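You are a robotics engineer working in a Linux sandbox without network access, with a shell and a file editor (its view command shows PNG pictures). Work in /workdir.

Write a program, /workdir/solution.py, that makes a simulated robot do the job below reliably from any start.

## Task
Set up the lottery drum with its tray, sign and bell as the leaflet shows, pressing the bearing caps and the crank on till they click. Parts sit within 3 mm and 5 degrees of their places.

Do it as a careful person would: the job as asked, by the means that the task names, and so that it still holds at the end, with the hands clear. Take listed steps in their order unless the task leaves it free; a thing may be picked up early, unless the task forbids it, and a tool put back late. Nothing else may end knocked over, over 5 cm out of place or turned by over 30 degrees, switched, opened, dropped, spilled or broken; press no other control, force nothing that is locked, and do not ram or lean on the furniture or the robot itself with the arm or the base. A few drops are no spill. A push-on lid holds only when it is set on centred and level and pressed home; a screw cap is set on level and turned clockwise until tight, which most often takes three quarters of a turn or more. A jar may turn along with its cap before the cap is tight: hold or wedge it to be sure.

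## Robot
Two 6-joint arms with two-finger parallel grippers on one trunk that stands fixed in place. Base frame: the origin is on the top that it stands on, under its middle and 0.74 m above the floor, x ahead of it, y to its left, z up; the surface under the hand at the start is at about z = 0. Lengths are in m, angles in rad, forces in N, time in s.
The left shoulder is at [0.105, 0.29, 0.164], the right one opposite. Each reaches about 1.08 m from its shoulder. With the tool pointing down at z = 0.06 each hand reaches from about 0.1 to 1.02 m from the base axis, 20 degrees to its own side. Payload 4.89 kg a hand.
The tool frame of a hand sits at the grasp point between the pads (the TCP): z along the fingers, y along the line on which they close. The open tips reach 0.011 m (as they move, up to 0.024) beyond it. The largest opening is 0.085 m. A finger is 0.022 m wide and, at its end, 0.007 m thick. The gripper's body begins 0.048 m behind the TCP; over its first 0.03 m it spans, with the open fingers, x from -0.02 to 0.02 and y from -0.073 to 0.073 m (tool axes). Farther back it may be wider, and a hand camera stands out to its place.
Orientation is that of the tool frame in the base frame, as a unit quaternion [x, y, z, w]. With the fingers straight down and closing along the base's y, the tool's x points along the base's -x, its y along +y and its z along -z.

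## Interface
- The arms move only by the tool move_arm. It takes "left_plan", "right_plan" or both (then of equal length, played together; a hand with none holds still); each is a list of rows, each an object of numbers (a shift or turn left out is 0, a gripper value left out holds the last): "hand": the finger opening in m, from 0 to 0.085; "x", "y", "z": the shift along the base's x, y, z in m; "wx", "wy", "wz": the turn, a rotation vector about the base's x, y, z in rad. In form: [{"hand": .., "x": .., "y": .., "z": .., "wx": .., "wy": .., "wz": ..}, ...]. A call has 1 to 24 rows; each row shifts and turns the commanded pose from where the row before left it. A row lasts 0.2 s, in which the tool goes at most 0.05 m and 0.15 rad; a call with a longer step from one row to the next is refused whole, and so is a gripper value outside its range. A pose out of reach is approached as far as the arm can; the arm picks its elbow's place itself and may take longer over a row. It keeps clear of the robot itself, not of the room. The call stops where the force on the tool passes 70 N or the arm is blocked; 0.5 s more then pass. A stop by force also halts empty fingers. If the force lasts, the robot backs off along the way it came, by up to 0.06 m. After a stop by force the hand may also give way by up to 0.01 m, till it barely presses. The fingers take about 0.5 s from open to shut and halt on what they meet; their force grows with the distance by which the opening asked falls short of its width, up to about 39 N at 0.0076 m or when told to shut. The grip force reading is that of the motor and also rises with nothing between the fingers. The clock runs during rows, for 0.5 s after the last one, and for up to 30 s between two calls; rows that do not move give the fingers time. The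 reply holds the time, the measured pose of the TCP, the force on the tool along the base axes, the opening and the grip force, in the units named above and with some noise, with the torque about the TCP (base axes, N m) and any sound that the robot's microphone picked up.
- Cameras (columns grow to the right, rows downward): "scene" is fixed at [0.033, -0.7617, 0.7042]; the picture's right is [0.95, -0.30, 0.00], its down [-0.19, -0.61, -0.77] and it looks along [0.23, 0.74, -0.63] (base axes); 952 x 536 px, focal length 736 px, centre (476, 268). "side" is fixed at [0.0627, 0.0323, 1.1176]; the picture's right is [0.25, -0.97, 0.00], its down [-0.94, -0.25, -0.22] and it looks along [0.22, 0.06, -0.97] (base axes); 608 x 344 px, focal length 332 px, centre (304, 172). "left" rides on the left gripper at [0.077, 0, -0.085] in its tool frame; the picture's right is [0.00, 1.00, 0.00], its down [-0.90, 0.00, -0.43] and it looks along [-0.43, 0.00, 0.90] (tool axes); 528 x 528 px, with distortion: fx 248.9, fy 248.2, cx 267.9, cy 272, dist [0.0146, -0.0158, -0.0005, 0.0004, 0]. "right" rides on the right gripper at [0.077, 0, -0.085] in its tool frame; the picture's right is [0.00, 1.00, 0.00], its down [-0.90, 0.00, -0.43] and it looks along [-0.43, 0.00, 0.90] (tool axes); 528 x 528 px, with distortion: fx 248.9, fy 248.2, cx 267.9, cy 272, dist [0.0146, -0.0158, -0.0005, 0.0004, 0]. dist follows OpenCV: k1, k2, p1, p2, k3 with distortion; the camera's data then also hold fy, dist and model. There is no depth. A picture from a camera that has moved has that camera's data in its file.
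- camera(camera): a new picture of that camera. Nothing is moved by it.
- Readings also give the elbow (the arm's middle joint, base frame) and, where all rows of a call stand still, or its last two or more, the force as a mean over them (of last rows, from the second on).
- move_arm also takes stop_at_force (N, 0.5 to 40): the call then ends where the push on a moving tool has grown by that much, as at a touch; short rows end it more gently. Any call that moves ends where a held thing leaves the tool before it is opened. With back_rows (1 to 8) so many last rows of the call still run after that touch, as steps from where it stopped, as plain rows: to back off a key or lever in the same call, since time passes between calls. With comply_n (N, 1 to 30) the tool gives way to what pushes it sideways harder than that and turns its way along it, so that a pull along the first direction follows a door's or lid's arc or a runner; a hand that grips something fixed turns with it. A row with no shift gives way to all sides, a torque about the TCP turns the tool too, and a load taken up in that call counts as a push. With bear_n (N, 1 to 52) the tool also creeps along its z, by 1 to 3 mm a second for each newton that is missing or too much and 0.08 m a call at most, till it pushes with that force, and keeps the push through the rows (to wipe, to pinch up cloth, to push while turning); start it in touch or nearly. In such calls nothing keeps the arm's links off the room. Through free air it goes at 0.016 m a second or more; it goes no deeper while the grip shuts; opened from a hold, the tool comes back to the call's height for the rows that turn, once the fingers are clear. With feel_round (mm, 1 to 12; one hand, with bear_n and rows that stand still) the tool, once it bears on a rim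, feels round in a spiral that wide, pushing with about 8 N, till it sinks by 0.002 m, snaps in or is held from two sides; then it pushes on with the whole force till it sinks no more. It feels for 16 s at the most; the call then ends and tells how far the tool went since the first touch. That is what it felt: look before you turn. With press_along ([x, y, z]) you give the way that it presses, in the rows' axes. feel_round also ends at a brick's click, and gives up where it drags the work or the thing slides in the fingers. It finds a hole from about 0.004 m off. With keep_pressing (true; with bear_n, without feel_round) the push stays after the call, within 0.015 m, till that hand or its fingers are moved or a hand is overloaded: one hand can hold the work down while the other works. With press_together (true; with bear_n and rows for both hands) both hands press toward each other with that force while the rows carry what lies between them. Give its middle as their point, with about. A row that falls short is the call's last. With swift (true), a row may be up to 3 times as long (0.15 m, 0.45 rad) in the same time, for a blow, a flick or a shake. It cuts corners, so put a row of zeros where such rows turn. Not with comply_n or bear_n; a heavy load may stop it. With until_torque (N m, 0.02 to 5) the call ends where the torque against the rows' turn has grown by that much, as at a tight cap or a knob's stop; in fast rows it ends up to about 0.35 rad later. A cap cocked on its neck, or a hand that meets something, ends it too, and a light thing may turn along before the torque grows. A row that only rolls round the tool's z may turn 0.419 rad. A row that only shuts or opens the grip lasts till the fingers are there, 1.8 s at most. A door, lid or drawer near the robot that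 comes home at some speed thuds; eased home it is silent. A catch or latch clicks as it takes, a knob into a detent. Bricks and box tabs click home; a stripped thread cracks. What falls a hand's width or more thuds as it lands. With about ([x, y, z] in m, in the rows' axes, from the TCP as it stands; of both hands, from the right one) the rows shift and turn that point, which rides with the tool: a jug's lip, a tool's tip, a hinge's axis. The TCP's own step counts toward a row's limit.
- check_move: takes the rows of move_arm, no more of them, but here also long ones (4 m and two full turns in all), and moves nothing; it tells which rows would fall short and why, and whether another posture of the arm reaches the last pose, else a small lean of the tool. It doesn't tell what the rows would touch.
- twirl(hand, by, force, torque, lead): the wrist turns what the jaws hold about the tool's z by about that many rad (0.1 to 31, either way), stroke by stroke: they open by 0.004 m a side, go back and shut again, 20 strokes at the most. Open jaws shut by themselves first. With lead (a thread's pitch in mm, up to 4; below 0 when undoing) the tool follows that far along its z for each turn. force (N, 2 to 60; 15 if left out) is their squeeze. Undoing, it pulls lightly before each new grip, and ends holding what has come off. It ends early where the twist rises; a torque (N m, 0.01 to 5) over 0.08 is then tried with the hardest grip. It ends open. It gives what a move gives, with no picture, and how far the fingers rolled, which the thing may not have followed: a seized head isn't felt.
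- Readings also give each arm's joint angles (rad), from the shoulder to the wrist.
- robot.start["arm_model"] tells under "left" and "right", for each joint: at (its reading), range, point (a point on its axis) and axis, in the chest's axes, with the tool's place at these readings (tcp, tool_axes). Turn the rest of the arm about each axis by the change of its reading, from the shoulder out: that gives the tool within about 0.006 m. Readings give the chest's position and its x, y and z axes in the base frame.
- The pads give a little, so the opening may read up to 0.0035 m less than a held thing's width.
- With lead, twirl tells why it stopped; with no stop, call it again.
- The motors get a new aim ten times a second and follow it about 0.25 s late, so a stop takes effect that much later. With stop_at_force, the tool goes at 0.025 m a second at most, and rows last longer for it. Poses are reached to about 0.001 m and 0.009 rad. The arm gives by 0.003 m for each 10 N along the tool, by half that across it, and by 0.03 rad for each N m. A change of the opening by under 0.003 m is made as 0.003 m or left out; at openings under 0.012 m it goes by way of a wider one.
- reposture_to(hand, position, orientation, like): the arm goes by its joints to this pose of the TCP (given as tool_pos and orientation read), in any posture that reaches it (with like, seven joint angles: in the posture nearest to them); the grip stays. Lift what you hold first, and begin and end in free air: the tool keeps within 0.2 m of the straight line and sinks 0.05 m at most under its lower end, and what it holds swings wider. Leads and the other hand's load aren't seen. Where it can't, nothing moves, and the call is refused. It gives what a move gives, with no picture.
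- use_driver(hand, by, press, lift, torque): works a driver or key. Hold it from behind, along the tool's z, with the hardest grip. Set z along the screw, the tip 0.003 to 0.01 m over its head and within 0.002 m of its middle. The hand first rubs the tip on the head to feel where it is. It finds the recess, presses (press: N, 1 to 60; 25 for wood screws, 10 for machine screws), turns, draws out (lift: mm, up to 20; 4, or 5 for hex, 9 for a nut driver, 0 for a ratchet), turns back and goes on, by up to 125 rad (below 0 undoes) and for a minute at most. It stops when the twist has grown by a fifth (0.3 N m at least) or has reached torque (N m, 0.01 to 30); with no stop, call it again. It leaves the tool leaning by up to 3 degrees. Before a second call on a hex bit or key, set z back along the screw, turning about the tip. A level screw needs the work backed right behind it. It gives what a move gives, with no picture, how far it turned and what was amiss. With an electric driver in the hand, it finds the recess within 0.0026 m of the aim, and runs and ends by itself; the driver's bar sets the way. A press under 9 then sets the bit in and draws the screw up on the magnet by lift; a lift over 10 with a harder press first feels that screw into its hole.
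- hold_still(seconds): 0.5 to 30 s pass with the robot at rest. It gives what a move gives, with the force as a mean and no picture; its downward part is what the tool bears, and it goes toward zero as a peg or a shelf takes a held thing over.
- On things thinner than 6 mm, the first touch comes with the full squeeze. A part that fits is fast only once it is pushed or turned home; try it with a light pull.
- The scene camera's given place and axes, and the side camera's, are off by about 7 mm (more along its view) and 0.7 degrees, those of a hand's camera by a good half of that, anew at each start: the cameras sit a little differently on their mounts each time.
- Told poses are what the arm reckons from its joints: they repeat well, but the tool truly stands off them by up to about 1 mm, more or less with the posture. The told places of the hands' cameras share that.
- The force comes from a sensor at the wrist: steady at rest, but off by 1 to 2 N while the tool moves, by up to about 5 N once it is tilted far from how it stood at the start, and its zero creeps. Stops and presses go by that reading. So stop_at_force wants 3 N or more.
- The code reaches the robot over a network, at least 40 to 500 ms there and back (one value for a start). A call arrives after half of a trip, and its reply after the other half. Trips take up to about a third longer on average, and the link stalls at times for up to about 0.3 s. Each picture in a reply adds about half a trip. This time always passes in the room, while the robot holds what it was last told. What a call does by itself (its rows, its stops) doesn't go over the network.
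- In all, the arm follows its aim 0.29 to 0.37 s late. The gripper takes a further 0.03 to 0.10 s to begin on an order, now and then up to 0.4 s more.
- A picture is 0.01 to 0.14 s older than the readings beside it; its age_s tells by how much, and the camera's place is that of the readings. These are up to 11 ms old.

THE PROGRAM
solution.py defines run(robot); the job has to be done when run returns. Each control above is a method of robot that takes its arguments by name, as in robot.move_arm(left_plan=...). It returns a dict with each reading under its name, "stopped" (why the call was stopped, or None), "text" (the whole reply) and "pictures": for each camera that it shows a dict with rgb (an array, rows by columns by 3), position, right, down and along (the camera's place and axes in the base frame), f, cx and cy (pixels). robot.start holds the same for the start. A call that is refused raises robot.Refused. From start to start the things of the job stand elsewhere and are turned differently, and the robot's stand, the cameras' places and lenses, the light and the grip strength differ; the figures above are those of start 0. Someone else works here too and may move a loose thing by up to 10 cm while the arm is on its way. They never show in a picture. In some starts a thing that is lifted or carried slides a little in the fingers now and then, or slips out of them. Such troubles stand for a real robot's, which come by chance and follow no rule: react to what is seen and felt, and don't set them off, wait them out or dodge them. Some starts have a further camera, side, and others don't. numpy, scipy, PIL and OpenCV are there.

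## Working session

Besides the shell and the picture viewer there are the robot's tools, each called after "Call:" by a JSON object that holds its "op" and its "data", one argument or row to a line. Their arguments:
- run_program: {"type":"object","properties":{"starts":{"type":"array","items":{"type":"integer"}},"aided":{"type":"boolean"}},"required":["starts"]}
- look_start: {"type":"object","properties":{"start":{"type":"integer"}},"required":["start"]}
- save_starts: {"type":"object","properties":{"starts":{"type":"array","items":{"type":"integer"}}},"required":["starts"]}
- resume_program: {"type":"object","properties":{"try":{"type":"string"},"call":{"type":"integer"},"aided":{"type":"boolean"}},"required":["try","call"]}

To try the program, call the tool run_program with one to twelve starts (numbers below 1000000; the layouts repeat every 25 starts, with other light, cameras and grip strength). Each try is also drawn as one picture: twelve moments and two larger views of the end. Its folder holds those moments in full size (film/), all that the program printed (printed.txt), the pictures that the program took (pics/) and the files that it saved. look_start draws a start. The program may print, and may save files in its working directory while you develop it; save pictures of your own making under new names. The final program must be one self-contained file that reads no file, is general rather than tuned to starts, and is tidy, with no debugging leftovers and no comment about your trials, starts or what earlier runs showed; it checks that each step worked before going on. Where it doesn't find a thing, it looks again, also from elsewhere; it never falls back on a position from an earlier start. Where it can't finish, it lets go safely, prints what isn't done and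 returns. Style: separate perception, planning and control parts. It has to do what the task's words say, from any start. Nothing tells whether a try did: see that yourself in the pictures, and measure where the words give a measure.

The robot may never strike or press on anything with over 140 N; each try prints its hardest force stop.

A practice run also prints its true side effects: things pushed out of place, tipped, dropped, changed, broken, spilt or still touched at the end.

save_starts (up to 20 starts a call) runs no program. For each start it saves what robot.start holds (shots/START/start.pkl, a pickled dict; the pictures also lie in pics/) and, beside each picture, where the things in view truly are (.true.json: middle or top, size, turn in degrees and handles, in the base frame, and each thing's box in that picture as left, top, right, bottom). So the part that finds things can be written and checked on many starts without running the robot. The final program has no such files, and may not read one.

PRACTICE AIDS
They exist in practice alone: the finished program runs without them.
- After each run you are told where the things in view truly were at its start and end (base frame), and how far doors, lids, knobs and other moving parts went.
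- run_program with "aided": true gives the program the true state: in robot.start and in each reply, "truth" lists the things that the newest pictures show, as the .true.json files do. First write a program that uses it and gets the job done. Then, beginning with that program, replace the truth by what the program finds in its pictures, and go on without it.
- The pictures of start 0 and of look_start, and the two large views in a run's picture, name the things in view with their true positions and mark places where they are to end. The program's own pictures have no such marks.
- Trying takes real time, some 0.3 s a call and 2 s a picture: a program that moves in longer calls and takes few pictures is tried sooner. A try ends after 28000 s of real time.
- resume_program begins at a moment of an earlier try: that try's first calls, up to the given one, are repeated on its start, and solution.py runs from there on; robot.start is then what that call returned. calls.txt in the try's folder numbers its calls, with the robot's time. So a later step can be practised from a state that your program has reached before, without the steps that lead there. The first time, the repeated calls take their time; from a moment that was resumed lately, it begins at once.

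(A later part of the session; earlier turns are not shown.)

Call:
{"op": "run_program", "data": {
  "starts": [75,76,77,78,79,80,81,82,83,84,85,86],
  "aided": true
}}

```text
start 75: the program ran to its end; ended at 540 s after 367 calls; force stops 0; side effects: none; picture: runs/021_start75/film.png
truly, at the start (base frame, m): lottery drum base middle [0.409, 0.011, 0.016], turned -82.0 degrees; drum post middle [0.43, 0.295, 0.074], turned 29.0 degrees; drum post middle [0.456, 0.247, 0.074], turned 29.0 degrees; lottery drum middle [0.452, -0.213, 0.069], turned 92.0 degrees; ball tray middle [0.188, -0.053, 0.01], turned 2.0 degrees; hand bell middle [0.348, -0.351, 0.048], turned -112.0 degrees; prize sign middle [0.403, 0.343, 0.06], turned 29.0 degrees; bearing cap middle [0.179, 0.058, 0.011], turned -93.0 degrees; bearing cap middle [0.268, 0.34, 0.011], turned -128.0 degrees; drum crank middle [0.312, -0.241, 0.011], turned -150.0 degrees; post rack middle [0.43, 0.295, 0.012], turned -61.0 degrees; lottery drum leaflet middle [0.641, 0.052, 0.133], turned -84.0 degrees
truly, at the end (base frame, m): lottery drum base middle [0.409, 0.01, 0.016], turned -82.0 degrees; drum post middle [0.414, 0.328, 0.075], turned 29.0 degrees; drum post middle [0.489, 0.226, 0.026], turned -12.0 degrees; lottery drum middle [0.363, 0.22, 0.051], turned 96.0 degrees; ball tray middle [0.18, -0.039, 0.01], turned 14.0 degrees; hand bell middle [0.424, -0.327, 0.015], turned -63.0 degrees; prize sign middle [0.4, 0.351, 0.06], turned 30.0 degrees; bearing cap middle [0.306, 0.0, 0.033], turned -130.0 degrees; bearing cap middle [0.395, 0.146, 0.01], turned -173.0 degrees; drum crank middle [0.379, -0.136, 0.022], turned 90.0 degrees
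4s    measured drum [ 0.5  1.5 -0.  -0.   0.   2. ] [0.82 1.  ]
 267  411s    between fingers 0.85
 271  419s    > {} heard: thud [0.6 1.  0.1]
 271  419s  INJECTED DROP drum at 0.95 [ 0.45 -0.02  0.28]
 272  420s  ! go_over: the hand lost its hold
 275  422s   looked at [ 0.45 -0.02  0.02] from [ 0.44 -0.02  0.37]
 278  424s   looked at [ 0.45 -0.02  0.02] from [ 0.28 -0.12  0.33]
 278  424s LANDED drum [0.37, 0.223, 0.051] yaw 91.0 tilt 149 moved 0.257 from z 0.28
 283  431s   looked at [0.38 0.23 0.05] from [0.3  0.23 0.38]
 286  433s   looked at [0.37 0.23 0.06] from [0.43 0.1  0.37]
 291  439s   looked at [0.37 0.22 0.04] from [0.16 0.11 0.3 ]
 293  442s pick post 2 left w12/32 slant 0 cost 0.09
 296  446s    shows rack 0.44 0.79
 296  446s    shows post 1 0.3 0.71
 296  446s    search post 1 1 0.46[0.46 0.17 0.01] 136deg 0.39[0.39 0.07 0.03] -3deg 0.35[0.46 0.18 0.01] 107deg 0.21[0.38 0.04 0.03] 152deg
 296  446s    shows sign 0.51 1.0
 296  446s    shows drum 0.16 1.0
 296  446s    search drum 1
 298  451s    measured post 2 [ 0.9  4.1 -0.   0.   0.   0.7] [0.8 1. ]
 304  459s    between fingers 0.75
 310  467s    > {} heard: thud [-0.1  0.8 -0.3]
 310  467s  INJECTED DROP post 2 at 0.50 [0.45 0.24 0.28]
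 311  469s  ! go_over: the hand lost its hold
 314  470s   looked at [0.45 0.24 0.02] from [0.5  0.26 0.39]
 317  475s   looked at [0.45 0.24 0.02] from [0.35 0.41 0.34]
 317  475s LANDED post 2 [0.489, 0.226, 0.026] yaw -12.0 tilt 76 moved 0.037 from z 0.28
 321  480s   looked at [0.5  0.24 0.03] from [0.5  0.31 0.28]
 325  485s   looked at [0.5  0.21 0.04] from [0.6  0.17 0.27]
 329  493s   looked at [0.49 0.22 0.01] from [0.36 0.28 0.27]
 331  496s pick cap 2 left w37/57 slant 0 cost 0.28
 336  503s    measured cap 2 [-0.6 -0.   0.  -0.  -0.   0.7] [0.9 1. ]
 340  508s    between fingers 0.74
 344  515s    > {} heard: thud [ 0.1  0.3 -0.3]
 344  515s  INJECTED DROP cap 2 at 0.64 [ 0.33 -0.01  0.17]
 345  516s  ! go_over: the hand lost its hold
 348  518s   looked at [ 0.33 -0.01  0.02] from [0.29 0.06 0.37]
 353  522s   looked at [ 0.33 -0.01  0.02] from [ 0.39 -0.12  0.39]
 353  522s LANDED cap 2 [0.306, 0.0, 0.033] yaw -130.0 tilt 0 moved 0.023 from z 0.17
 357  526s   looked at [0.32 0.01 0.03] from [0.31 0.02 0.28]
 361  531s   looked at [0.29 0.   0.04] from [0.16 0.02 0.27]
 365  536s   looked at [ 0.31 -0.    0.04] from [ 0.23 -0.11  0.27]
Not done: post 1, post 2, tray, drum, cap 1, cap 2, crank, sign, bell.
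 367  540s END cpu 64 pics 83

start 76: the program ran to its end; ended at 607 s after 294 calls; force stops 0; side effects: none; picture: runs/021_start76/film.png
truly, at the start (base frame, m): lottery drum base middle [0.339, -0.017, 0.016], turned 87.0 degrees; drum post middle [0.207, 0.212, 0.074], turned 9.0 degrees; drum post middle [0.216, 0.157, 0.074], turned 9.0 degrees; lottery drum middle [0.42, -0.246, 0.069], turned 89.0 degrees; ball tray middle [0.131, -0.025, 0.01], turned -73.0 degrees; hand bell middle [0.482, -0.374, 0.048], turned -161.0 degrees; prize sign middle [0.198, 0.266, 0.06], turned 9.0 degrees; bearing cap middle [0.126, 0.185, 0.011], turned 83.0 degrees; bearing cap middle [0.465, 0.347, 0.011], turned -43.0 degrees; drum crank middle [0.28, -0.254, 0.011], turned -163.0 degrees; lottery drum leaflet middle [0.59, 0.031, 0.133], turned -79.0 degrees; post rack middle [0.207, 0.212, 0.012], turned -81.0 degrees
truly, at the end (base frame, m): lottery drum base middle [0.339, -0.015, 0.016], turned 88.0 degrees; drum post middle [0.207, 0.212, 0.074], turned 9.0 degrees; drum post middle [0.217, 0.158, 0.074], turned 10.0 degrees; lottery drum middle [0.275, -0.538, 0.072], turned -102.0 degrees; ball tray middle [0.144, 0.03, 0.01], turned -72.0 degrees; hand bell middle [0.482, -0.374, 0.048], turned -161.0 degrees; prize sign middle [0.301, -0.245, 0.003], turned -87.0 degrees; bearing cap middle [-0.136, 0.382, 0.011], turned 29.0 degrees; bearing cap middle [0.442, 0.145, 0.011], turned -25.0 degrees; drum crank middle [0.245, -0.174, 0.011], turned 58.0 degrees
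  0.01] from [ 0.33 -0.12  0.29]
 228  481s pick drum right w54/74 slant 0 cost 0.26
 231  486s    shows crank 0.14 0.97
 231  486s    search crank 1 0.68[ 0.21 -0.18  0.01] -31deg 0.68[ 0.21 -0.18  0.01] -31deg 0.31[ 0.23 -0.2   0.01] 100deg 0.29[ 0.22 -0.19  0.01] 76deg
 233  491s    measured drum [-0.4  0.7 -0.  -0.   0.  -0. ] [0.81 1.  ]
 239  502s    between fingers 0.78
 245  515s    > {} heard: thud [-0.6 -0.1  0.6]
 245  515s  INJECTED DROP drum at 0.57 [ 0.41 -0.18  0.28]
 246  517s  ! go_over: the hand lost its hold
 249  519s   looked at [ 0.41 -0.18  0.02] from [ 0.41 -0.19  0.36]
 252  523s   looked at [ 0.41 -0.18  0.02] from [ 0.24 -0.28  0.33]
 252  523s LANDED drum [0.275, -0.538, 0.072] yaw -102.0 tilt 34 moved 0.384 from z 0.28
 255  526s   looked at [ 0.29 -0.53  0.07] from [ 0.28 -0.54  0.37]
 258  530s   looked at [ 0.28 -0.55  0.07] from [ 0.28 -0.71  0.36]
 261  536s   looked at [ 0.28 -0.54  0.08] from [ 0.28 -0.35  0.34]
 263  542s pick post 2 right w12/23 slant 0 cost 0.73
 266  548s    shows tray 0.03 1.0
 266  548s    search tray 1 0.81[ 0.14  0.03 -0.  ] -72deg 0.85[0.14 0.03 0.02] -71deg 0.48[0.15 0.05 0.04] 166deg 0.40[0.14 0.05 0.04] -174deg
 266  548s  ! pick: the tray had been moved
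 266  548s skip post 2 the tray had been moved
 266  548s pick cap 2 right w37/57 slant 0 cost 0.44
 269  552s    shows crank 0.18 0.83
 269  552s    search crank 1 0.75[ 0.21 -0.18  0.01] -31deg 0.50[ 0.23 -0.19  0.01] 85deg 0.44[ 0.21 -0.19  0.01] 62deg 0.47[ 0.21 -0.15  0.01] -56deg
 272  561s    measured cap 2 [ 0.2 -0.8  0.   0.  -0.  -0.1] [0.74 1.  ]
 278  571s    between fingers 0.42
 282  581s    > {} heard: thud, thud [-0.6  0.5  0.2]
 282  581s  INJECTED DROP cap 2 at 0.65 [0.21 0.13 0.23]
 283  583s  ! go_over: the hand lost its hold
 289  597s   looked at [0.21 0.13 0.02] from [0.2  0.14 0.36]
 292  602s   looked at [0.21 0.13 0.02] from [0.03 0.03 0.33]
 292  602s LANDED cap 2 [-0.136, 0.382, 0.011] yaw 29.0 tilt 0 moved 0.423 from z 0.23
 294  607s    ! go_over: there is no free way for the right hand
 294  607s    ! go_over: there is no free way for the right hand
 294  607s    ! go_over: there is no free way for the right hand
 294  607s    ! go_over: there is no free way for the right hand
 294  607s   ! go_to_best: no hand can get there
 294  607s  ! look_at: no hand can get there
 294  607s skip cap 2 no hand can get there
Not done: post 1, post 2, tray, drum, cap 1, cap 2, crank, sign, bell.
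 294  607s END cpu 61 pics 62

start 77: the program ran to its end; ended at 762 s after 401 calls; force stops 0; side effects: none; picture: runs/021_start77/film.png
truly, at the start (base frame, m): lottery drum base middle [0.305, 0.073, 0.016], turned -91.0 degrees; drum post middle [0.402, 0.34, 0.074], turned 2.0 degrees; drum post middle [0.404, 0.285, 0.074], turned 2.0 degrees; lottery drum middle [0.458, -0.193, 0.069], turned 109.0 degrees; ball tray middle [0.066, 0.222, 0.01], turned -83.0 degrees; hand bell middle [0.112, -0.193, 0.048], turned 151.0 degrees; prize sign middle [0.4, 0.395, 0.06], turned 2.0 degrees; bearing cap middle [0.194, 0.342, 0.011], turned -29.0 degrees; bearing cap middle [0.299, 0.456, 0.011], turned -152.0 degrees; drum crank middle [0.224, -0.183, 0.011], turned 161.0 degrees; lottery drum leaflet middle [0.623, 0.064, 0.133], turned -80.0 degrees; post rack middle [0.402, 0.34, 0.012], turned -88.0 degrees
truly, at the end (base frame, m): lottery drum base middle [0.305, 0.073, 0.016], turned -91.0 degrees; drum post middle [0.594, 0.329, 0.025], turned 171.0 degrees; drum post middle [0.403, 0.286, 0.074], turned 2.0 degrees; lottery drum middle [0.511, -0.232, 0.051], turned 86.0 degrees; ball tray middle [0.116, 0.188, 0.01], turned -90.0 degrees; hand bell middle [0.165, -0.113, 0.048], turned 148.0 degrees; prize sign middle [0.421, 0.321, 0.027], turned 92.0 degrees; bearing cap middle [0.25, 0.286, 0.011], turned -28.0 degrees; bearing cap middle [0.254, 0.098, 0.033], turned 12.0 degrees; drum crank middle [0.228, -0.172, 0.011], turned 150.0 degrees
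 0.01] 93deg
 290  555s    measured drum [-0.3  1.1 -0.  -0.   0.  -0.1] [0.63 1.  ]
 296  564s    between fingers 0.74
 300  573s    > {} heard: thud [ 0.5 -0.4 -0.3]
 300  573s  INJECTED DROP drum at 0.73 [ 0.42 -0.06  0.28]
 301  575s  ! go_over: the hand lost its hold
 304  577s   looked at [ 0.42 -0.06  0.02] from [ 0.41 -0.05  0.37]
 307  580s   looked at [ 0.42 -0.06  0.02] from [ 0.25 -0.16  0.34]
 307  580s LANDED drum [0.511, -0.232, 0.051] yaw 86.0 tilt 149 moved 0.197 from z 0.28
 310  584s   looked at [ 0.5  -0.24  0.04] from [ 0.42 -0.24  0.38]
 313  587s   looked at [ 0.5  -0.23  0.05] from [ 0.57 -0.37  0.37]
 316  592s   looked at [ 0.52 -0.22  0.06] from [ 0.57 -0.13  0.4 ]
 318  596s pick post 2 left w12/23 slant 0 cost 0.37
 321  599s    shows post 1 0.45 1.0
 321  599s    shows cap 1 0.47 0.74
 323  603s    measured post 2 [-0.   2.5 -0.  -0.  -0.   0.5] [0.92 1.  ]
 329  612s    between fingers 0.87
 335  623s    > {} heard: thud [ 0.5  0.3 -0.4]
 335  623s  INJECTED DROP post 2 at 0.39 [0.41 0.32 0.28]
 336  625s  ! go_over: the hand lost its hold
 339  627s   looked at [0.41 0.32 0.02] from [0.33 0.32 0.37]
 342  632s   looked at [0.41 0.32 0.02] from [0.41 0.51 0.34]
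 342  632s LANDED post 2 [0.594, 0.329, 0.025] yaw 171.0 tilt 99 moved 0.188 from z 0.28
 346  639s   looked at [0.59 0.34 0.04] from [0.59 0.34 0.28]
 350  648s   looked at [0.59 0.32 0.03] from [0.51 0.46 0.24]
 354  654s   looked at [0.58 0.32 0.04] from [0.45 0.34 0.27]
 356  665s pick cap 2 right w19/39 slant 0 cost 2.15
 360  676s    shows cap 1 0.5 0.93
 360  676s    shows sign 0.25 0.3
 360  676s    search sign 1 0.29[0.21 0.19 0.03] 90deg 0.21[0.27 0.2  0.03] 1deg 0.17[0.25 0.2  0.03] 26deg 0.12[0.27 0.14 0.03] 162deg
 363  685s    measured cap 2 [-0.4  0.1  0.   0.  -0.  -0.4] [0.73 1.  ]
 369  694s    between fingers 0.55
 375  707s    > {} heard: thud [-0.2 -0.2 -0.3]
 375  707s  INJECTED DROP cap 2 at 0.56 [0.28 0.24 0.24]
 376  708s  ! go_over: the hand lost its hold
 381  713s   looked at [0.28 0.24 0.02] from [0.35 0.2  0.37]
 387  728s   looked at [0.28 0.24 0.02] from [0.15 0.24 0.39]
 387  728s LANDED cap 2 [0.25, 0.286, 0.011] yaw -28.0 tilt 0 moved 0.051 from z 0.24
 391  738s   looked at [0.26 0.29 0.01] from [0.33 0.25 0.28]
 395  747s   looked at [0.26 0.29 0.01] from [0.19 0.25 0.28]
 399  756s   looked at [0.26 0.3  0.01] from [0.26 0.38 0.28]
Not done: post 1, post 2, tray, drum, cap 1, cap 2, crank, sign, bell.
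 401  762s END cpu 71 pics 85

start 78: the program ran to its end; ended at 646 s after 356 calls; force stops 0; side effects: none; picture: runs/021_start78/film.png
truly, at the start (base frame, m): lottery drum base middle [0.241, -0.046, 0.016], turned 176.0 degrees; drum post middle [0.262, 0.197, 0.074], turned 24.0 degrees; drum post middle [0.285, 0.147, 0.074], turned 24.0 degrees; lottery drum middle [0.36, -0.255, 0.069], turned 96.0 degrees; ball tray middle [0.233, 0.409, 0.01], turned 75.0 degrees; hand bell middle [0.192, -0.357, 0.048], turned 100.0 degrees; prize sign middle [0.24, 0.248, 0.06], turned 24.0 degrees; bearing cap middle [0.139, 0.244, 0.011], turned 124.0 degrees; bearing cap middle [0.099, 0.135, 0.011], turned 29.0 degrees; drum crank middle [0.191, -0.238, 0.011], turned -178.0 degrees; lottery drum leaflet middle [0.563, 0.047, 0.133], turned -83.0 degrees; post rack middle [0.262, 0.197, 0.012], turned -66.0 degrees
truly, at the end (base frame, m): lottery drum base middle [0.241, -0.046, 0.016], turned 176.0 degrees; drum post middle [0.191, 0.112, 0.019], turned 6.0 degrees; drum post middle [0.285, 0.148, 0.074], turned 24.0 degrees; lottery drum middle [0.276, -0.126, 0.091], turned 171.0 degrees; ball tray middle [0.209, 0.318, 0.01], turned 76.0 degrees; hand bell middle [0.413, -0.123, 0.015], turned 78.0 degrees; prize sign middle [0.442, 0.217, 0.053], turned -165.0 degrees; bearing cap middle [0.249, -0.042, 0.032], turned 125.0 degrees; bearing cap middle [0.099, 0.135, 0.011], turned 29.0 degrees; drum crank middle [0.01, -0.203, 0.011], turned 173.0 degrees
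the right hand
 238  455s   looked at [ 0.01 -0.2   0.02] from [ 0.16 -0.28  0.25]
 241  464s pick drum right w54/74 slant 0 cost 0.19
 246  472s    measured drum [-0.3  1.5 -0.   0.   0.  -0.1] [0.81 1.  ]
 252  481s    between fingers 0.79
 256  491s    > {} heard: thud [ 0.7 -0.3  1.3]
 256  491s  INJECTED DROP drum at 0.91 [ 0.26 -0.11  0.28]
 257  493s  ! go_over: the hand lost its hold
 260  495s   looked at [ 0.26 -0.11  0.02] from [ 0.26 -0.1   0.36]
 265  501s   looked at [ 0.26 -0.11  0.02] from [0.26 0.08 0.33]
 265  501s LANDED drum [0.276, -0.126, 0.091] yaw 168.0 tilt 90 moved 0.026 from z 0.28
 268  504s   looked at [ 0.28 -0.12  0.1 ] from [ 0.32 -0.06  0.37]
 272  512s   looked at [ 0.26 -0.14  0.1 ] from [ 0.19 -0.14  0.37]
 275  516s   looked at [ 0.27 -0.13  0.09] from [ 0.32 -0.22  0.39]
 275  516s pick post 2 right w12/23 slant 0 cost 0.72
 280  524s    measured post 2 [-1.  -0.4 -0.   0.  -0.  -0.2] [0.93 1.  ]
 286  533s    between fingers 0.91
 290  542s    > {} heard: thud [1.3 0.1 1.2]
 290  542s  INJECTED DROP post 2 at 0.88 [ 0.22 -0.03  0.29]
 291  544s  ! go_over: the hand lost its hold
 295  547s   looked at [ 0.22 -0.03  0.02] from [ 0.22 -0.03  0.36]
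 298  550s   looked at [ 0.22 -0.03  0.02] from [ 0.22 -0.22  0.33]
 298  550s LANDED post 2 [0.191, 0.112, 0.019] yaw 6.0 tilt 101 moved 0.143 from z 0.29
 302  556s   looked at [0.2  0.1  0.03] from [0.2  0.03 0.27]
 304  560s    ! go_over: there is no free way for the right hand
 310  572s   looked at [0.2  0.1  0.01] from [0.2  0.2  0.29]
 316  583s   looked at [0.2  0.11 0.02] from [0.06 0.11 0.26]
 316  583s pick cap 2 right w37/57 slant 0 cost 0.63
 319  586s    shows post 2 0.35 0.9
 319  586s    search post 2 1
 322  595s    measured cap 2 [-0.5  2.3  0.  -0.   0.   0. ] [0.97 1.  ]
 328  604s    between fingers 0.98
 332  612s    > {} heard: thud [1.  0.8 0.1]
 332  612s  INJECTED DROP cap 2 at 0.82 [0.21 0.01 0.25]
 333  614s  ! go_over: the hand lost its hold
 337  618s   looked at [0.21 0.01 0.02] from [0.13 0.01 0.36]
 340  620s   looked at [0.21 0.01 0.02] from [0.34 0.01 0.38]
 340  620s LANDED cap 2 [0.249, -0.042, 0.032] yaw 125.0 tilt 90 moved 0.062 from z 0.25
 344  626s   looked at [ 0.26 -0.05  0.03] from [ 0.25 -0.05  0.27]
 348  632s   looked at [ 0.25 -0.05  0.02] from [ 0.09 -0.05  0.24]
 354  642s   looked at [ 0.24 -0.04  0.03] from [0.16 0.09 0.24]
Not done: post 1, post 2, tray, drum, cap 1, cap 2, crank, sign, bell.
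 356  646s END cpu 71 pics 71

start 79: the program ran to its end; ended at 763 s after 376 calls; force stops 0; side effects: none; picture: runs/021_start79/film.png
truly, at the start (base frame, m): lottery drum base middle [0.374, -0.001, 0.016], turned -77.0 degrees; drum post middle [0.276, 0.271, 0.074], turned 41.0 degrees; drum post middle [0.312, 0.229, 0.074], turned 41.0 degrees; lottery drum middle [0.435, -0.234, 0.069], turned 106.0 degrees; ball tray middle [0.094, 0.039, 0.01], turned 93.0 degrees; hand bell middle [0.236, -0.356, 0.048], turned -141.0 degrees; prize sign middle [0.24, 0.313, 0.06], turned 41.0 degrees; bearing cap middle [0.063, 0.156, 0.011], turned 77.0 degrees; bearing cap middle [0.228, -0.052, 0.011], turned -16.0 degrees; drum crank middle [0.198, -0.197, 0.011], turned 175.0 degrees; lottery drum leaflet middle [0.611, 0.039, 0.133], turned -83.0 degrees; post rack middle [0.276, 0.271, 0.012], turned -49.0 degrees
truly, at the end (base frame, m): lottery drum base middle [0.374, -0.001, 0.016], turned -77.0 degrees; drum post middle [0.369, 0.192, 0.021], turned 44.0 degrees; drum post middle [0.455, 0.087, 0.028], turned 58.0 degrees; lottery drum middle [0.431, -0.222, 0.069], turned 107.0 degrees; ball tray middle [0.094, 0.039, 0.01], turned 93.0 degrees; hand bell middle [0.191, -0.559, 0.015], turned 64.0 degrees; prize sign middle [0.239, 0.314, 0.06], turned 41.0 degrees; bearing cap middle [0.117, 0.149, 0.011], turned 103.0 degrees; bearing cap middle [0.228, -0.052, 0.011], turned -17.0 degrees; drum crank middle [0.109, -0.214, 0.011], turned 147.0 degrees
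 measured drum [-0.4 -0.5 -0.  -0.   0.   0.1] [0.7 1. ]
 273  592s    between fingers 0.81
 279  602s  INJECTED DROP drum at 0.08 [ 0.44 -0.23  0.11]
 280  604s  ! go_over: the hand lost its hold
 283  606s   looked at [ 0.44 -0.23  0.02] from [ 0.36 -0.23  0.37]
 286  610s   looked at [ 0.44 -0.23  0.02] from [ 0.55 -0.29  0.39]
 286  610s LANDED drum [0.431, -0.222, 0.069] yaw 107.0 tilt 90 moved 0.014 from z 0.11
 289  612s   looked at [ 0.44 -0.21  0.08] from [ 0.43 -0.2   0.38]
 292  616s   looked at [ 0.44 -0.23  0.07] from [ 0.26 -0.23  0.35]
 295  620s   looked at [ 0.44 -0.21  0.05] from [ 0.35 -0.05  0.35]
 297  625s pick post 2 left w12/32 slant 0 cost 0.15
 302  636s    measured post 2 [ 0.1  0.7 -0.  -0.  -0.   0.2] [0.85 1.  ]
 308  645s    between fingers 0.84
 315  664s    > {} heard: thud [ 0.6  0.5 -0.4]
 315  664s  INJECTED DROP post 2 at 0.51 [0.34 0.23 0.31]
 316  666s  ! go_over: the hand lost its hold
 319  668s   looked at [0.33 0.23 0.02] from [0.33 0.22 0.37]
 322  672s   looked at [0.33 0.23 0.02] from [0.43 0.06 0.34]
 322  672s LANDED post 2 [0.369, 0.192, 0.021] yaw 44.0 tilt 103 moved 0.052 from z 0.31
 326  679s   looked at [0.37 0.2  0.03] from [0.37 0.2  0.28]
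 330  685s   looked at [0.38 0.2  0.03] from [0.44 0.08 0.27]
 334  692s   looked at [0.37 0.19 0.02] from [0.3  0.07 0.27]
 336  696s pick cap 2 right w37/48 slant 0 cost 0.55
 339  701s    shows crank 0.08 0.34
 339  701s    search crank 1 0.32[ 0.12 -0.23  0.01] 63deg 0.20[ 0.11 -0.25  0.01] 4deg 0.18[ 0.1  -0.27  0.01] 46deg 0.12[ 0.11 -0.25  0.01] 22deg
 339  701s    shows drum 0.31 0.81
 339  701s    search drum 1 0.64[ 0.43 -0.21  0.07] -73deg 0.64[ 0.43 -0.21  0.07] -73deg 0.55[ 0.43 -0.21  0.07] -73deg 0.51[ 0.43 -0.21  0.07] -73deg
 342  712s    measured cap 2 [-0.3 -0.1 -0.   0.  -0.   0. ] [0.82 1.  ]
 348  722s    between fingers 0.81
 354  731s  INJECTED DROP cap 2 at 0.03 [ 0.23 -0.05  0.04]
 355  733s  ! go_over: the hand lost its hold
 359  737s   looked at [ 0.23 -0.05  0.02] from [0.24 0.03 0.37]
 362  740s   looked at [ 0.23 -0.05  0.02] from [ 0.17 -0.16  0.39]
 362  740s LANDED cap 2 [0.228, -0.052, 0.011] yaw -17.0 tilt 0 moved 0.001 from z 0.04
 366  746s   looked at [ 0.21 -0.05  0.02] from [ 0.22 -0.04  0.28]
 370  752s   looked at [ 0.23 -0.04 -0.  ] from [0.15 0.11 0.25]
 374  759s   looked at [ 0.22 -0.06  0.02] from [ 0.06 -0.06  0.25]
Not done: post 1, post 2, tray, drum, cap 1, cap 2, crank, sign, bell.
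 376  763s END cpu 104 pics 75

start 80: the program ran to its end; ended at 671 s after 378 calls; force stops 0; side effects: none; picture: runs/021_start80/film.png
truly, at the start (base frame, m): lottery drum base middle [0.403, 0.223, 0.016], turned -97.0 degrees; drum post middle [0.51, 0.446, 0.074], turned -4.0 degrees; drum post middle [0.506, 0.391, 0.074], turned -4.0 degrees; lottery drum middle [0.383, -0.019, 0.069], turned 67.0 degrees; ball tray middle [0.503, 0.624, 0.01], turned 14.0 degrees; hand bell middle [0.123, 0.05, 0.048], turned 38.0 degrees; prize sign middle [0.514, 0.501, 0.06], turned -4.0 degrees; bearing cap middle [0.383, 0.49, 0.011], turned -111.0 degrees; bearing cap middle [0.269, 0.389, 0.011], turned -68.0 degrees; drum crank middle [0.185, 0.172, 0.011], turned -161.0 degrees; lottery drum leaflet middle [0.637, 0.197, 0.133], turned -98.0 degrees
truly, at the end (base frame, m): lottery drum base middle [0.403, 0.223, 0.016], turned -97.0 degrees; drum post middle [0.571, 0.41, 0.08], turned -9.0 degrees; drum post middle [0.506, 0.391, 0.074], turned -4.0 degrees; lottery drum middle [0.447, 0.049, 0.056], turned -98.0 degrees; ball tray middle [0.441, 0.807, 0.025], turned 98.0 degrees; hand bell middle [0.069, -0.018, 0.015], turned -158.0 degrees; prize sign middle [0.395, 0.382, 0.003], turned -98.0 degrees; bearing cap middle [0.444, 0.443, 0.01], turned 92.0 degrees; bearing cap middle [0.377, 0.288, 0.033], turned 125.0 degrees; drum crank middle [0.119, 0.117, 0.011], turned 133.0 degrees
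 ] from [0.23 0.11 0.3 ]
 262  476s   looked at [0.12 0.11 0.02] from [ 0.11 -0.03  0.27]
 262  476s pick drum right w54/74 slant 0 cost 0.26
 265  482s    shows crank 0.28 1.0
 265  482s    search crank 1 0.70[0.16 0.12 0.01] -138deg 0.50[0.15 0.1  0.01] 109deg 0.44[0.15 0.1  0.01] -161deg 0.42[0.16 0.12 0.01] 133deg
 267  486s    measured drum [-0.7 -0.2  0.   0.  -0.  -0.1] [0.93 1.  ]
 273  496s    between fingers 0.81
 277  504s    > {} heard: thud [ 0.   0.2 -0.2]
 277  504s  INJECTED DROP drum at 0.43 [0.39 0.01 0.29]
 278  506s  ! go_over: the hand lost its hold
 282  509s   looked at [0.39 0.01 0.02] from [ 0.46 -0.03  0.37]
 287  515s   looked at [0.39 0.01 0.02] from [0.28 0.07 0.39]
 287  515s LANDED drum [0.447, 0.049, 0.056] yaw -98.0 tilt 18 moved 0.069 from z 0.29
 292  521s   looked at [0.46 0.06 0.05] from [0.46 0.06 0.38]
 295  524s   looked at [0.46 0.05 0.05] from [ 0.56 -0.12  0.35]
 298  527s   looked at [0.46 0.06 0.06] from [ 0.37 -0.1   0.35]
 300  531s pick post 2 left w12/23 slant 0 cost 0.45
 305  537s    measured post 2 [-1.4  1.4 -0.  -0.  -0.   1.3] [0.94 1.  ]
 311  546s    between fingers 0.83
 315  554s    > {} heard: thud [-0.5  0.9  1.3]
 315  554s  INJECTED DROP post 2 at 0.70 [0.5  0.34 0.27]
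 316  556s  ! go_over: the hand lost its hold
 319  558s   looked at [0.5  0.34 0.02] from [0.42 0.34 0.36]
 322  561s   looked at [0.5  0.34 0.02] from [0.51 0.17 0.35]
 322  561s LANDED post 2 [0.571, 0.41, 0.08] yaw -9.0 tilt 51 moved 0.097 from z 0.27
 326  567s   looked at [0.57 0.42 0.09] from [0.51 0.38 0.27]
 330  573s   looked at [0.56 0.4  0.07] from [0.6  0.47 0.29]
 334  579s   looked at [0.57 0.4  0.07] from [0.62 0.34 0.27]
 337  592s pick cap 2 right w37/57 slant 0 cost 0.54
 344  608s    measured cap 2 [ 0.5 -0.1  0.  -0.  -0.  -1.4] [0.68 1.  ]
 350  617s    between fingers 0.69
 355  632s    > {} heard: thud [0.  0.6 0.3]
 355  632s  INJECTED DROP cap 2 at 0.69 [0.38 0.28 0.23]
 356  634s  ! go_over: the hand lost its hold
 359  636s   looked at [0.38 0.28 0.02] from [0.31 0.24 0.37]
 362  639s   looked at [0.38 0.28 0.02] from [0.48 0.14 0.36]
 362  639s LANDED cap 2 [0.377, 0.288, 0.033] yaw 125.0 tilt 0 moved 0.008 from z 0.23
 366  644s   looked at [0.36 0.3  0.02] from [0.32 0.23 0.28]
 370  652s   looked at [0.39 0.29 0.04] from [0.45 0.25 0.28]
 376  667s   looked at [0.36 0.29 0.03] from [0.36 0.37 0.27]
Not done: post 1, post 2, tray, drum, cap 1, cap 2, crank, sign, bell.
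 378  671s END cpu 60 pics 83

start 81: the program ran to its end; ended at 546 s after 367 calls; force stops 0; side effects: none; picture: runs/021_start81/film.png
truly, at the start (base frame, m): lottery drum base middle [0.252, -0.02, 0.016], turned -168.0 degrees; drum post middle [0.422, 0.237, 0.074], turned 0.0 degrees; drum post middle [0.423, 0.182, 0.074], turned 0.0 degrees; lottery drum middle [0.43, -0.29, 0.069], turned 69.0 degrees; ball tray middle [0.239, 0.207, 0.01], turned -46.0 degrees; hand bell middle [0.215, -0.327, 0.048], turned -111.0 degrees; prize sign middle [0.422, 0.292, 0.06], turned 0.0 degrees; bearing cap middle [0.554, 0.305, 0.011], turned 91.0 degrees; bearing cap middle [0.327, 0.205, 0.011], turned -97.0 degrees; drum crank middle [0.219, -0.233, 0.011], turned -158.0 degrees; lottery drum leaflet middle [0.595, 0.001, 0.133], turned -91.0 degrees; post rack middle [0.422, 0.237, 0.012], turned -90.0 degrees
truly, at the end (base frame, m): lottery drum base middle [0.252, -0.02, 0.016], turned -168.0 degrees; drum post middle [0.422, 0.237, 0.074], turned 0.0 degrees; drum post middle [0.406, 0.082, 0.006], turned -14.0 degrees; lottery drum middle [0.376, -0.27, 0.069], turned -20.0 degrees; ball tray middle [0.224, 0.201, 0.01], turned 20.0 degrees; hand bell middle [0.216, -0.328, 0.048], turned -104.0 degrees; prize sign middle [0.462, 0.177, 0.027], turned 35.0 degrees; bearing cap middle [0.334, -0.02, 0.032], turned -69.0 degrees; bearing cap middle [0.329, 0.201, 0.011], turned -84.0 degrees; drum crank middle [0.16, -0.287, 0.022], turned 86.0 degrees
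22/42 slant 0 cost 0.74
 253  400s    shows cap 1 0.51 0.81
 256  407s    measured crank [ 0.1  0.   0.2 -0.   0.7 -0. ] [0.67 1.  ]
 262  415s    between fingers 0.55
 268  423s  INJECTED DROP crank at 0.32 [ 0.22 -0.23  0.19]
 269  424s  ! go_over: the hand lost its hold
 274  428s   looked at [ 0.22 -0.23  0.02] from [ 0.18 -0.17  0.36]
 277  430s   looked at [ 0.22 -0.23  0.02] from [ 0.37 -0.16  0.35]
 277  430s LANDED crank [0.16, -0.287, 0.022] yaw 86.0 tilt 21 moved 0.081 from z 0.19
 281  435s   looked at [ 0.17 -0.28  0.03] from [ 0.2  -0.21  0.27]
 286  444s   looked at [ 0.16 -0.27  0.01] from [ 0.1  -0.31  0.27]
 290  449s   looked at [ 0.15 -0.3   0.04] from [ 0.24 -0.36  0.26]
 292  453s pick drum right w54/74 slant 0 cost 0.13
 297  460s    measured drum [ 0.1 -0.1 -0.  -0.  -0.   0.2] [0.87 1.  ]
 303  468s    between fingers 0.89
 307  474s  INJECTED DROP drum at 0.17 [ 0.43 -0.29  0.15]
 308  475s  ! go_over: the hand lost its hold
 311  477s   looked at [ 0.43 -0.29  0.02] from [ 0.36 -0.25  0.36]
 314  480s   looked at [ 0.43 -0.29  0.02] from [ 0.53 -0.12  0.33]
 314  480s LANDED drum [0.376, -0.27, 0.069] yaw -20.0 tilt 90 moved 0.057 from z 0.15
 317  482s   looked at [ 0.36 -0.28  0.08] from [ 0.43 -0.25  0.37]
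 320  485s   looked at [ 0.37 -0.26  0.07] from [ 0.37 -0.08  0.34]
 323  488s   looked at [ 0.37 -0.26  0.08] from [ 0.22 -0.17  0.34]
 325  491s pick post 2 left w12/32 slant 0 cost 0.18
 328  493s    shows post 1 0.26 1.0
 328  493s    search post 1 1 0.70[0.42 0.13 0.01] -13deg 0.24[0.4  0.13 0.01] 60deg 0.19[0.41 0.13 0.01] 30deg
 328  493s  ! pick: the post 1 had been moved
 328  493s skip post 2 the post 1 had been moved
 328  493s pick cap 2 left w37/57 slant 0 cost 0.17
 334  504s    measured cap 2 [ 0.  -0.3  0.  -0.  -0.   0.1] [0.82 1.  ]
 340  511s    between fingers 0.60
 346  520s    > {} heard: thud [-0.6  0.1  0.1]
 346  520s  INJECTED DROP cap 2 at 0.46 [0.33 0.17 0.23]
 347  521s  ! go_over: the hand lost its hold
 350  522s   looked at [0.33 0.17 0.02] from [0.32 0.17 0.36]
 353  525s   looked at [0.33 0.17 0.02] from [0.23 0.33 0.33]
 353  525s LANDED cap 2 [0.329, 0.201, 0.011] yaw -84.0 tilt 0 moved 0.034 from z 0.23
 357  531s   looked at [ 0.34  0.19 -0.  ] from [0.37 0.25 0.27]
 361  539s   looked at [0.31 0.19 0.  ] from [0.24 0.19 0.27]
 365  544s   looked at [0.34 0.2  0.  ] from [0.4  0.1  0.26]
Not done: post 1, post 2, tray, drum, cap 1, cap 2, crank, sign, bell.
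 367  546s END cpu 63 pics 80

start 82: the program ran to its end; ended at 532 s after 356 calls; force stops 0; side effects: none; picture: runs/021_start82/film.png
truly, at the start (base frame, m): lottery drum base middle [0.282, 0.027, 0.016], turned -82.0 degrees; drum post middle [0.355, 0.308, 0.074], turned 16.0 degrees; drum post middle [0.37, 0.255, 0.074], turned 16.0 degrees; lottery drum middle [0.372, -0.179, 0.069], turned 107.0 degrees; ball tray middle [0.172, 0.24, 0.01], turned -153.0 degrees; hand bell middle [0.155, -0.244, 0.048], turned 30.0 degrees; prize sign middle [0.34, 0.361, 0.06], turned 16.0 degrees; bearing cap middle [0.09, 0.023, 0.011], turned -108.0 degrees; bearing cap middle [0.316, 0.484, 0.011], turned 102.0 degrees; drum crank middle [0.239, -0.15, 0.011], turned -171.0 degrees; post rack middle [0.355, 0.308, 0.012], turned -74.0 degrees; stand shelf middle [0.432, -0.472, 0.021], turned -82.0 degrees; lottery drum leaflet middle [0.557, 0.104, 0.133], turned -81.0 degrees
truly, at the end (base frame, m): lottery drum base middle [0.282, 0.027, 0.016], turned -82.0 degrees; drum post middle [0.366, 0.326, 0.083], turned 11.0 degrees; drum post middle [0.28, 0.16, 0.026], turned -41.0 degrees; lottery drum middle [0.145, -0.225, 0.069], turned -118.0 degrees; ball tray middle [0.14, 0.197, 0.01], turned -35.0 degrees; hand bell middle [0.176, -0.128, 0.015], turned 60.0 degrees; prize sign middle [0.527, 0.397, 0.025], turned -172.0 degrees; bearing cap middle [0.105, -0.047, 0.01], turned -114.0 degrees; bearing cap middle [0.291, 0.572, 0.01], turned -116.0 degrees; drum crank middle [0.209, -0.162, 0.011], turned 147.0 degrees
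 -0.01  0.05] 11deg 0.11[ 0.22 -0.06  0.05] 57deg
 249  399s    measured drum [-0.2  0.3 -0.  -0.   0.   0.3] [0.84 1.  ]
 255  406s    between fingers 0.78
 261  414s    > {} heard: thud [ 0.3  0.  -0.3]
 261  414s  INJECTED DROP drum at 0.52 [ 0.37 -0.15  0.28]
 262  416s  ! go_over: the hand lost its hold
 265  417s   looked at [ 0.37 -0.15  0.02] from [ 0.37 -0.15  0.36]
 268  419s   looked at [ 0.37 -0.15  0.02] from [ 0.18 -0.15  0.33]
 268  419s LANDED drum [0.145, -0.225, 0.069] yaw -118.0 tilt 90 moved 0.238 from z 0.28
 271  421s   looked at [ 0.14 -0.23  0.06] from [ 0.14 -0.23  0.37]
 274  423s   looked at [ 0.15 -0.22  0.07] from [-0.02 -0.22  0.34]
 277  425s   looked at [ 0.14 -0.22  0.07] from [ 0.05 -0.07  0.34]
 279  429s pick post 2 left w12/32 slant 0 cost 0.07
 282  432s    shows sign 0.11 0.58
 282  432s    search sign 1 0.46[0.54 0.43 0.  ] 92deg 0.27[0.58 0.4  0.  ] 143deg 0.24[0.57 0.42 0.  ] 46deg 0.23[0.52 0.39 0.  ] 128deg
 284  435s    measured post 2 [ 0.4  0.8  0.  -0.  -0.   0.5] [0.91 1.  ]
 290  443s    between fingers 0.84
 296  450s    > {} heard: thud [ 0.2  0.9 -0.5]
 296  450s  INJECTED DROP post 2 at 0.36 [0.36 0.29 0.28]
 297  452s  ! go_over: the hand lost its hold
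 300  453s   looked at [0.36 0.29 0.02] from [0.35 0.28 0.37]
 303  455s   looked at [0.36 0.29 0.02] from [0.16 0.29 0.34]
 303  455s LANDED post 2 [0.366, 0.326, 0.083] yaw 11.0 tilt 26 moved 0.035 from z 0.28
 307  459s   looked at [0.38 0.32 0.09] from [0.29 0.31 0.28]
 311  467s   looked at [0.38 0.33 0.08] from [0.42 0.41 0.28]
 315  472s   looked at [0.35 0.34 0.08] from [0.41 0.27 0.28]
 315  472s pick cap 2 left w37/57 slant 0 cost 0.37
 319  479s    shows post 2 0.22 1.0
 319  479s    search post 2 1
 322  487s    measured cap 2 [ 0.9 -1.   0.  -0.   0.   1.2] [0.93 1.  ]
 328  494s    between fingers 0.70
 334  503s    > {} heard: thud [ 0.2  0.6 -0.7]
 334  503s  INJECTED DROP cap 2 at 0.24 [0.33 0.47 0.23]
 335  504s  ! go_over: the hand lost its hold
 338  505s   looked at [0.33 0.47 0.02] from [0.31 0.47 0.37]
 341  508s   looked at [0.33 0.47 0.02] from [0.23 0.29 0.34]
 341  508s LANDED cap 2 [0.291, 0.572, 0.01] yaw -116.0 tilt 90 moved 0.105 from z 0.23
 345  514s   looked at [0.29 0.56 0.02] from [0.34 0.48 0.25]
 349  518s   looked at [0.28 0.57 0.  ] from [0.43 0.33 0.21]
 354  528s   looked at [0.29 0.57 0.01] from [0.27 0.58 0.28]
Not done: post 1, post 2, tray, drum, cap 1, cap 2, crank, sign, bell.
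 356  532s END cpu 60 pics 76

start 83: the program ran to its end; ended at 683 s after 388 calls; force stops 0; side effects: none; picture: runs/021_start83/film.png
truly, at the start (base frame, m): lottery drum base middle [0.284, 0.067, 0.016], turned -159.0 degrees; drum post middle [0.401, 0.327, 0.074], turned 15.0 degrees; drum post middle [0.415, 0.273, 0.074], turned 15.0 degrees; lottery drum middle [0.45, -0.141, 0.069], turned 102.0 degrees; ball tray middle [0.211, 0.327, 0.01], turned -80.0 degrees; hand bell middle [0.299, -0.226, 0.048], turned 45.0 degrees; prize sign middle [0.387, 0.38, 0.06], turned 15.0 degrees; bearing cap middle [0.385, 0.537, 0.011], turned 29.0 degrees; bearing cap middle [0.196, 0.248, 0.011], turned -128.0 degrees; drum crank middle [0.318, -0.131, 0.011], turned -169.0 degrees; lottery drum leaflet middle [0.611, 0.101, 0.133], turned -82.0 degrees; post rack middle [0.401, 0.327, 0.012], turned -75.0 degrees
truly, at the end (base frame, m): lottery drum base middle [0.284, 0.067, 0.016], turned -159.0 degrees; drum post middle [0.479, 0.164, 0.006], turned -164.0 degrees; drum post middle [0.358, 0.083, 0.088], turned -55.0 degrees; lottery drum middle [0.442, -0.029, 0.056], turned -70.0 degrees; ball tray middle [0.203, 0.324, 0.01], turned -65.0 degrees; hand bell middle [0.359, -0.213, 0.015], turned 119.0 degrees; prize sign middle [0.385, 0.386, 0.06], turned 15.0 degrees; bearing cap middle [0.409, 0.496, 0.011], turned 1.0 degrees; bearing cap middle [0.164, 0.287, 0.01], turned -168.0 degrees; drum crank middle [0.179, -0.062, 0.022], turned 46.0 degrees
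ight w54/74 slant 0 cost 0.24
 276  496s    shows bell 0.28 1.0
 276  496s    search bell 1 0.26[ 0.33 -0.22  0.  ] 44deg 0.22[ 0.33 -0.22  0.  ] 77deg 0.22[ 0.33 -0.22  0.  ] 20deg 0.16[ 0.33 -0.2   0.03] 18deg
 278  501s    measured drum [-0.4  0.4 -0.  -0.   0.  -0.1] [0.78 1.  ]
 284  510s    between fingers 0.84
 288  519s    > {} heard: thud [ 0.2  0.3 -0.5]
 288  519s  INJECTED DROP drum at 0.50 [ 0.45 -0.14  0.28]
 289  521s  ! go_over: the hand lost its hold
 292  522s   looked at [ 0.45 -0.14  0.02] from [ 0.44 -0.14  0.37]
 295  525s   looked at [ 0.45 -0.14  0.02] from [ 0.25 -0.14  0.33]
 295  525s LANDED drum [0.442, -0.029, 0.056] yaw -70.0 tilt 18 moved 0.114 from z 0.28
 298  528s   looked at [ 0.43 -0.02  0.05] from [ 0.35 -0.01  0.38]
 301  532s   looked at [ 0.44 -0.02  0.07] from [ 0.5  -0.12  0.4 ]
 306  538s   looked at [ 0.45 -0.04  0.05] from [0.46 0.15 0.34]
 308  544s pick post 2 left w12/32 slant 0 cost 0.13
 311  547s    shows sign 0.48 1.0
 313  551s    measured post 2 [-0.3  0.9 -0.  -0.  -0.   0.7] [0.92 1.  ]
 319  560s    between fingers 0.88
 323  569s    > {} heard: thud [0.9 1.6 0.5]
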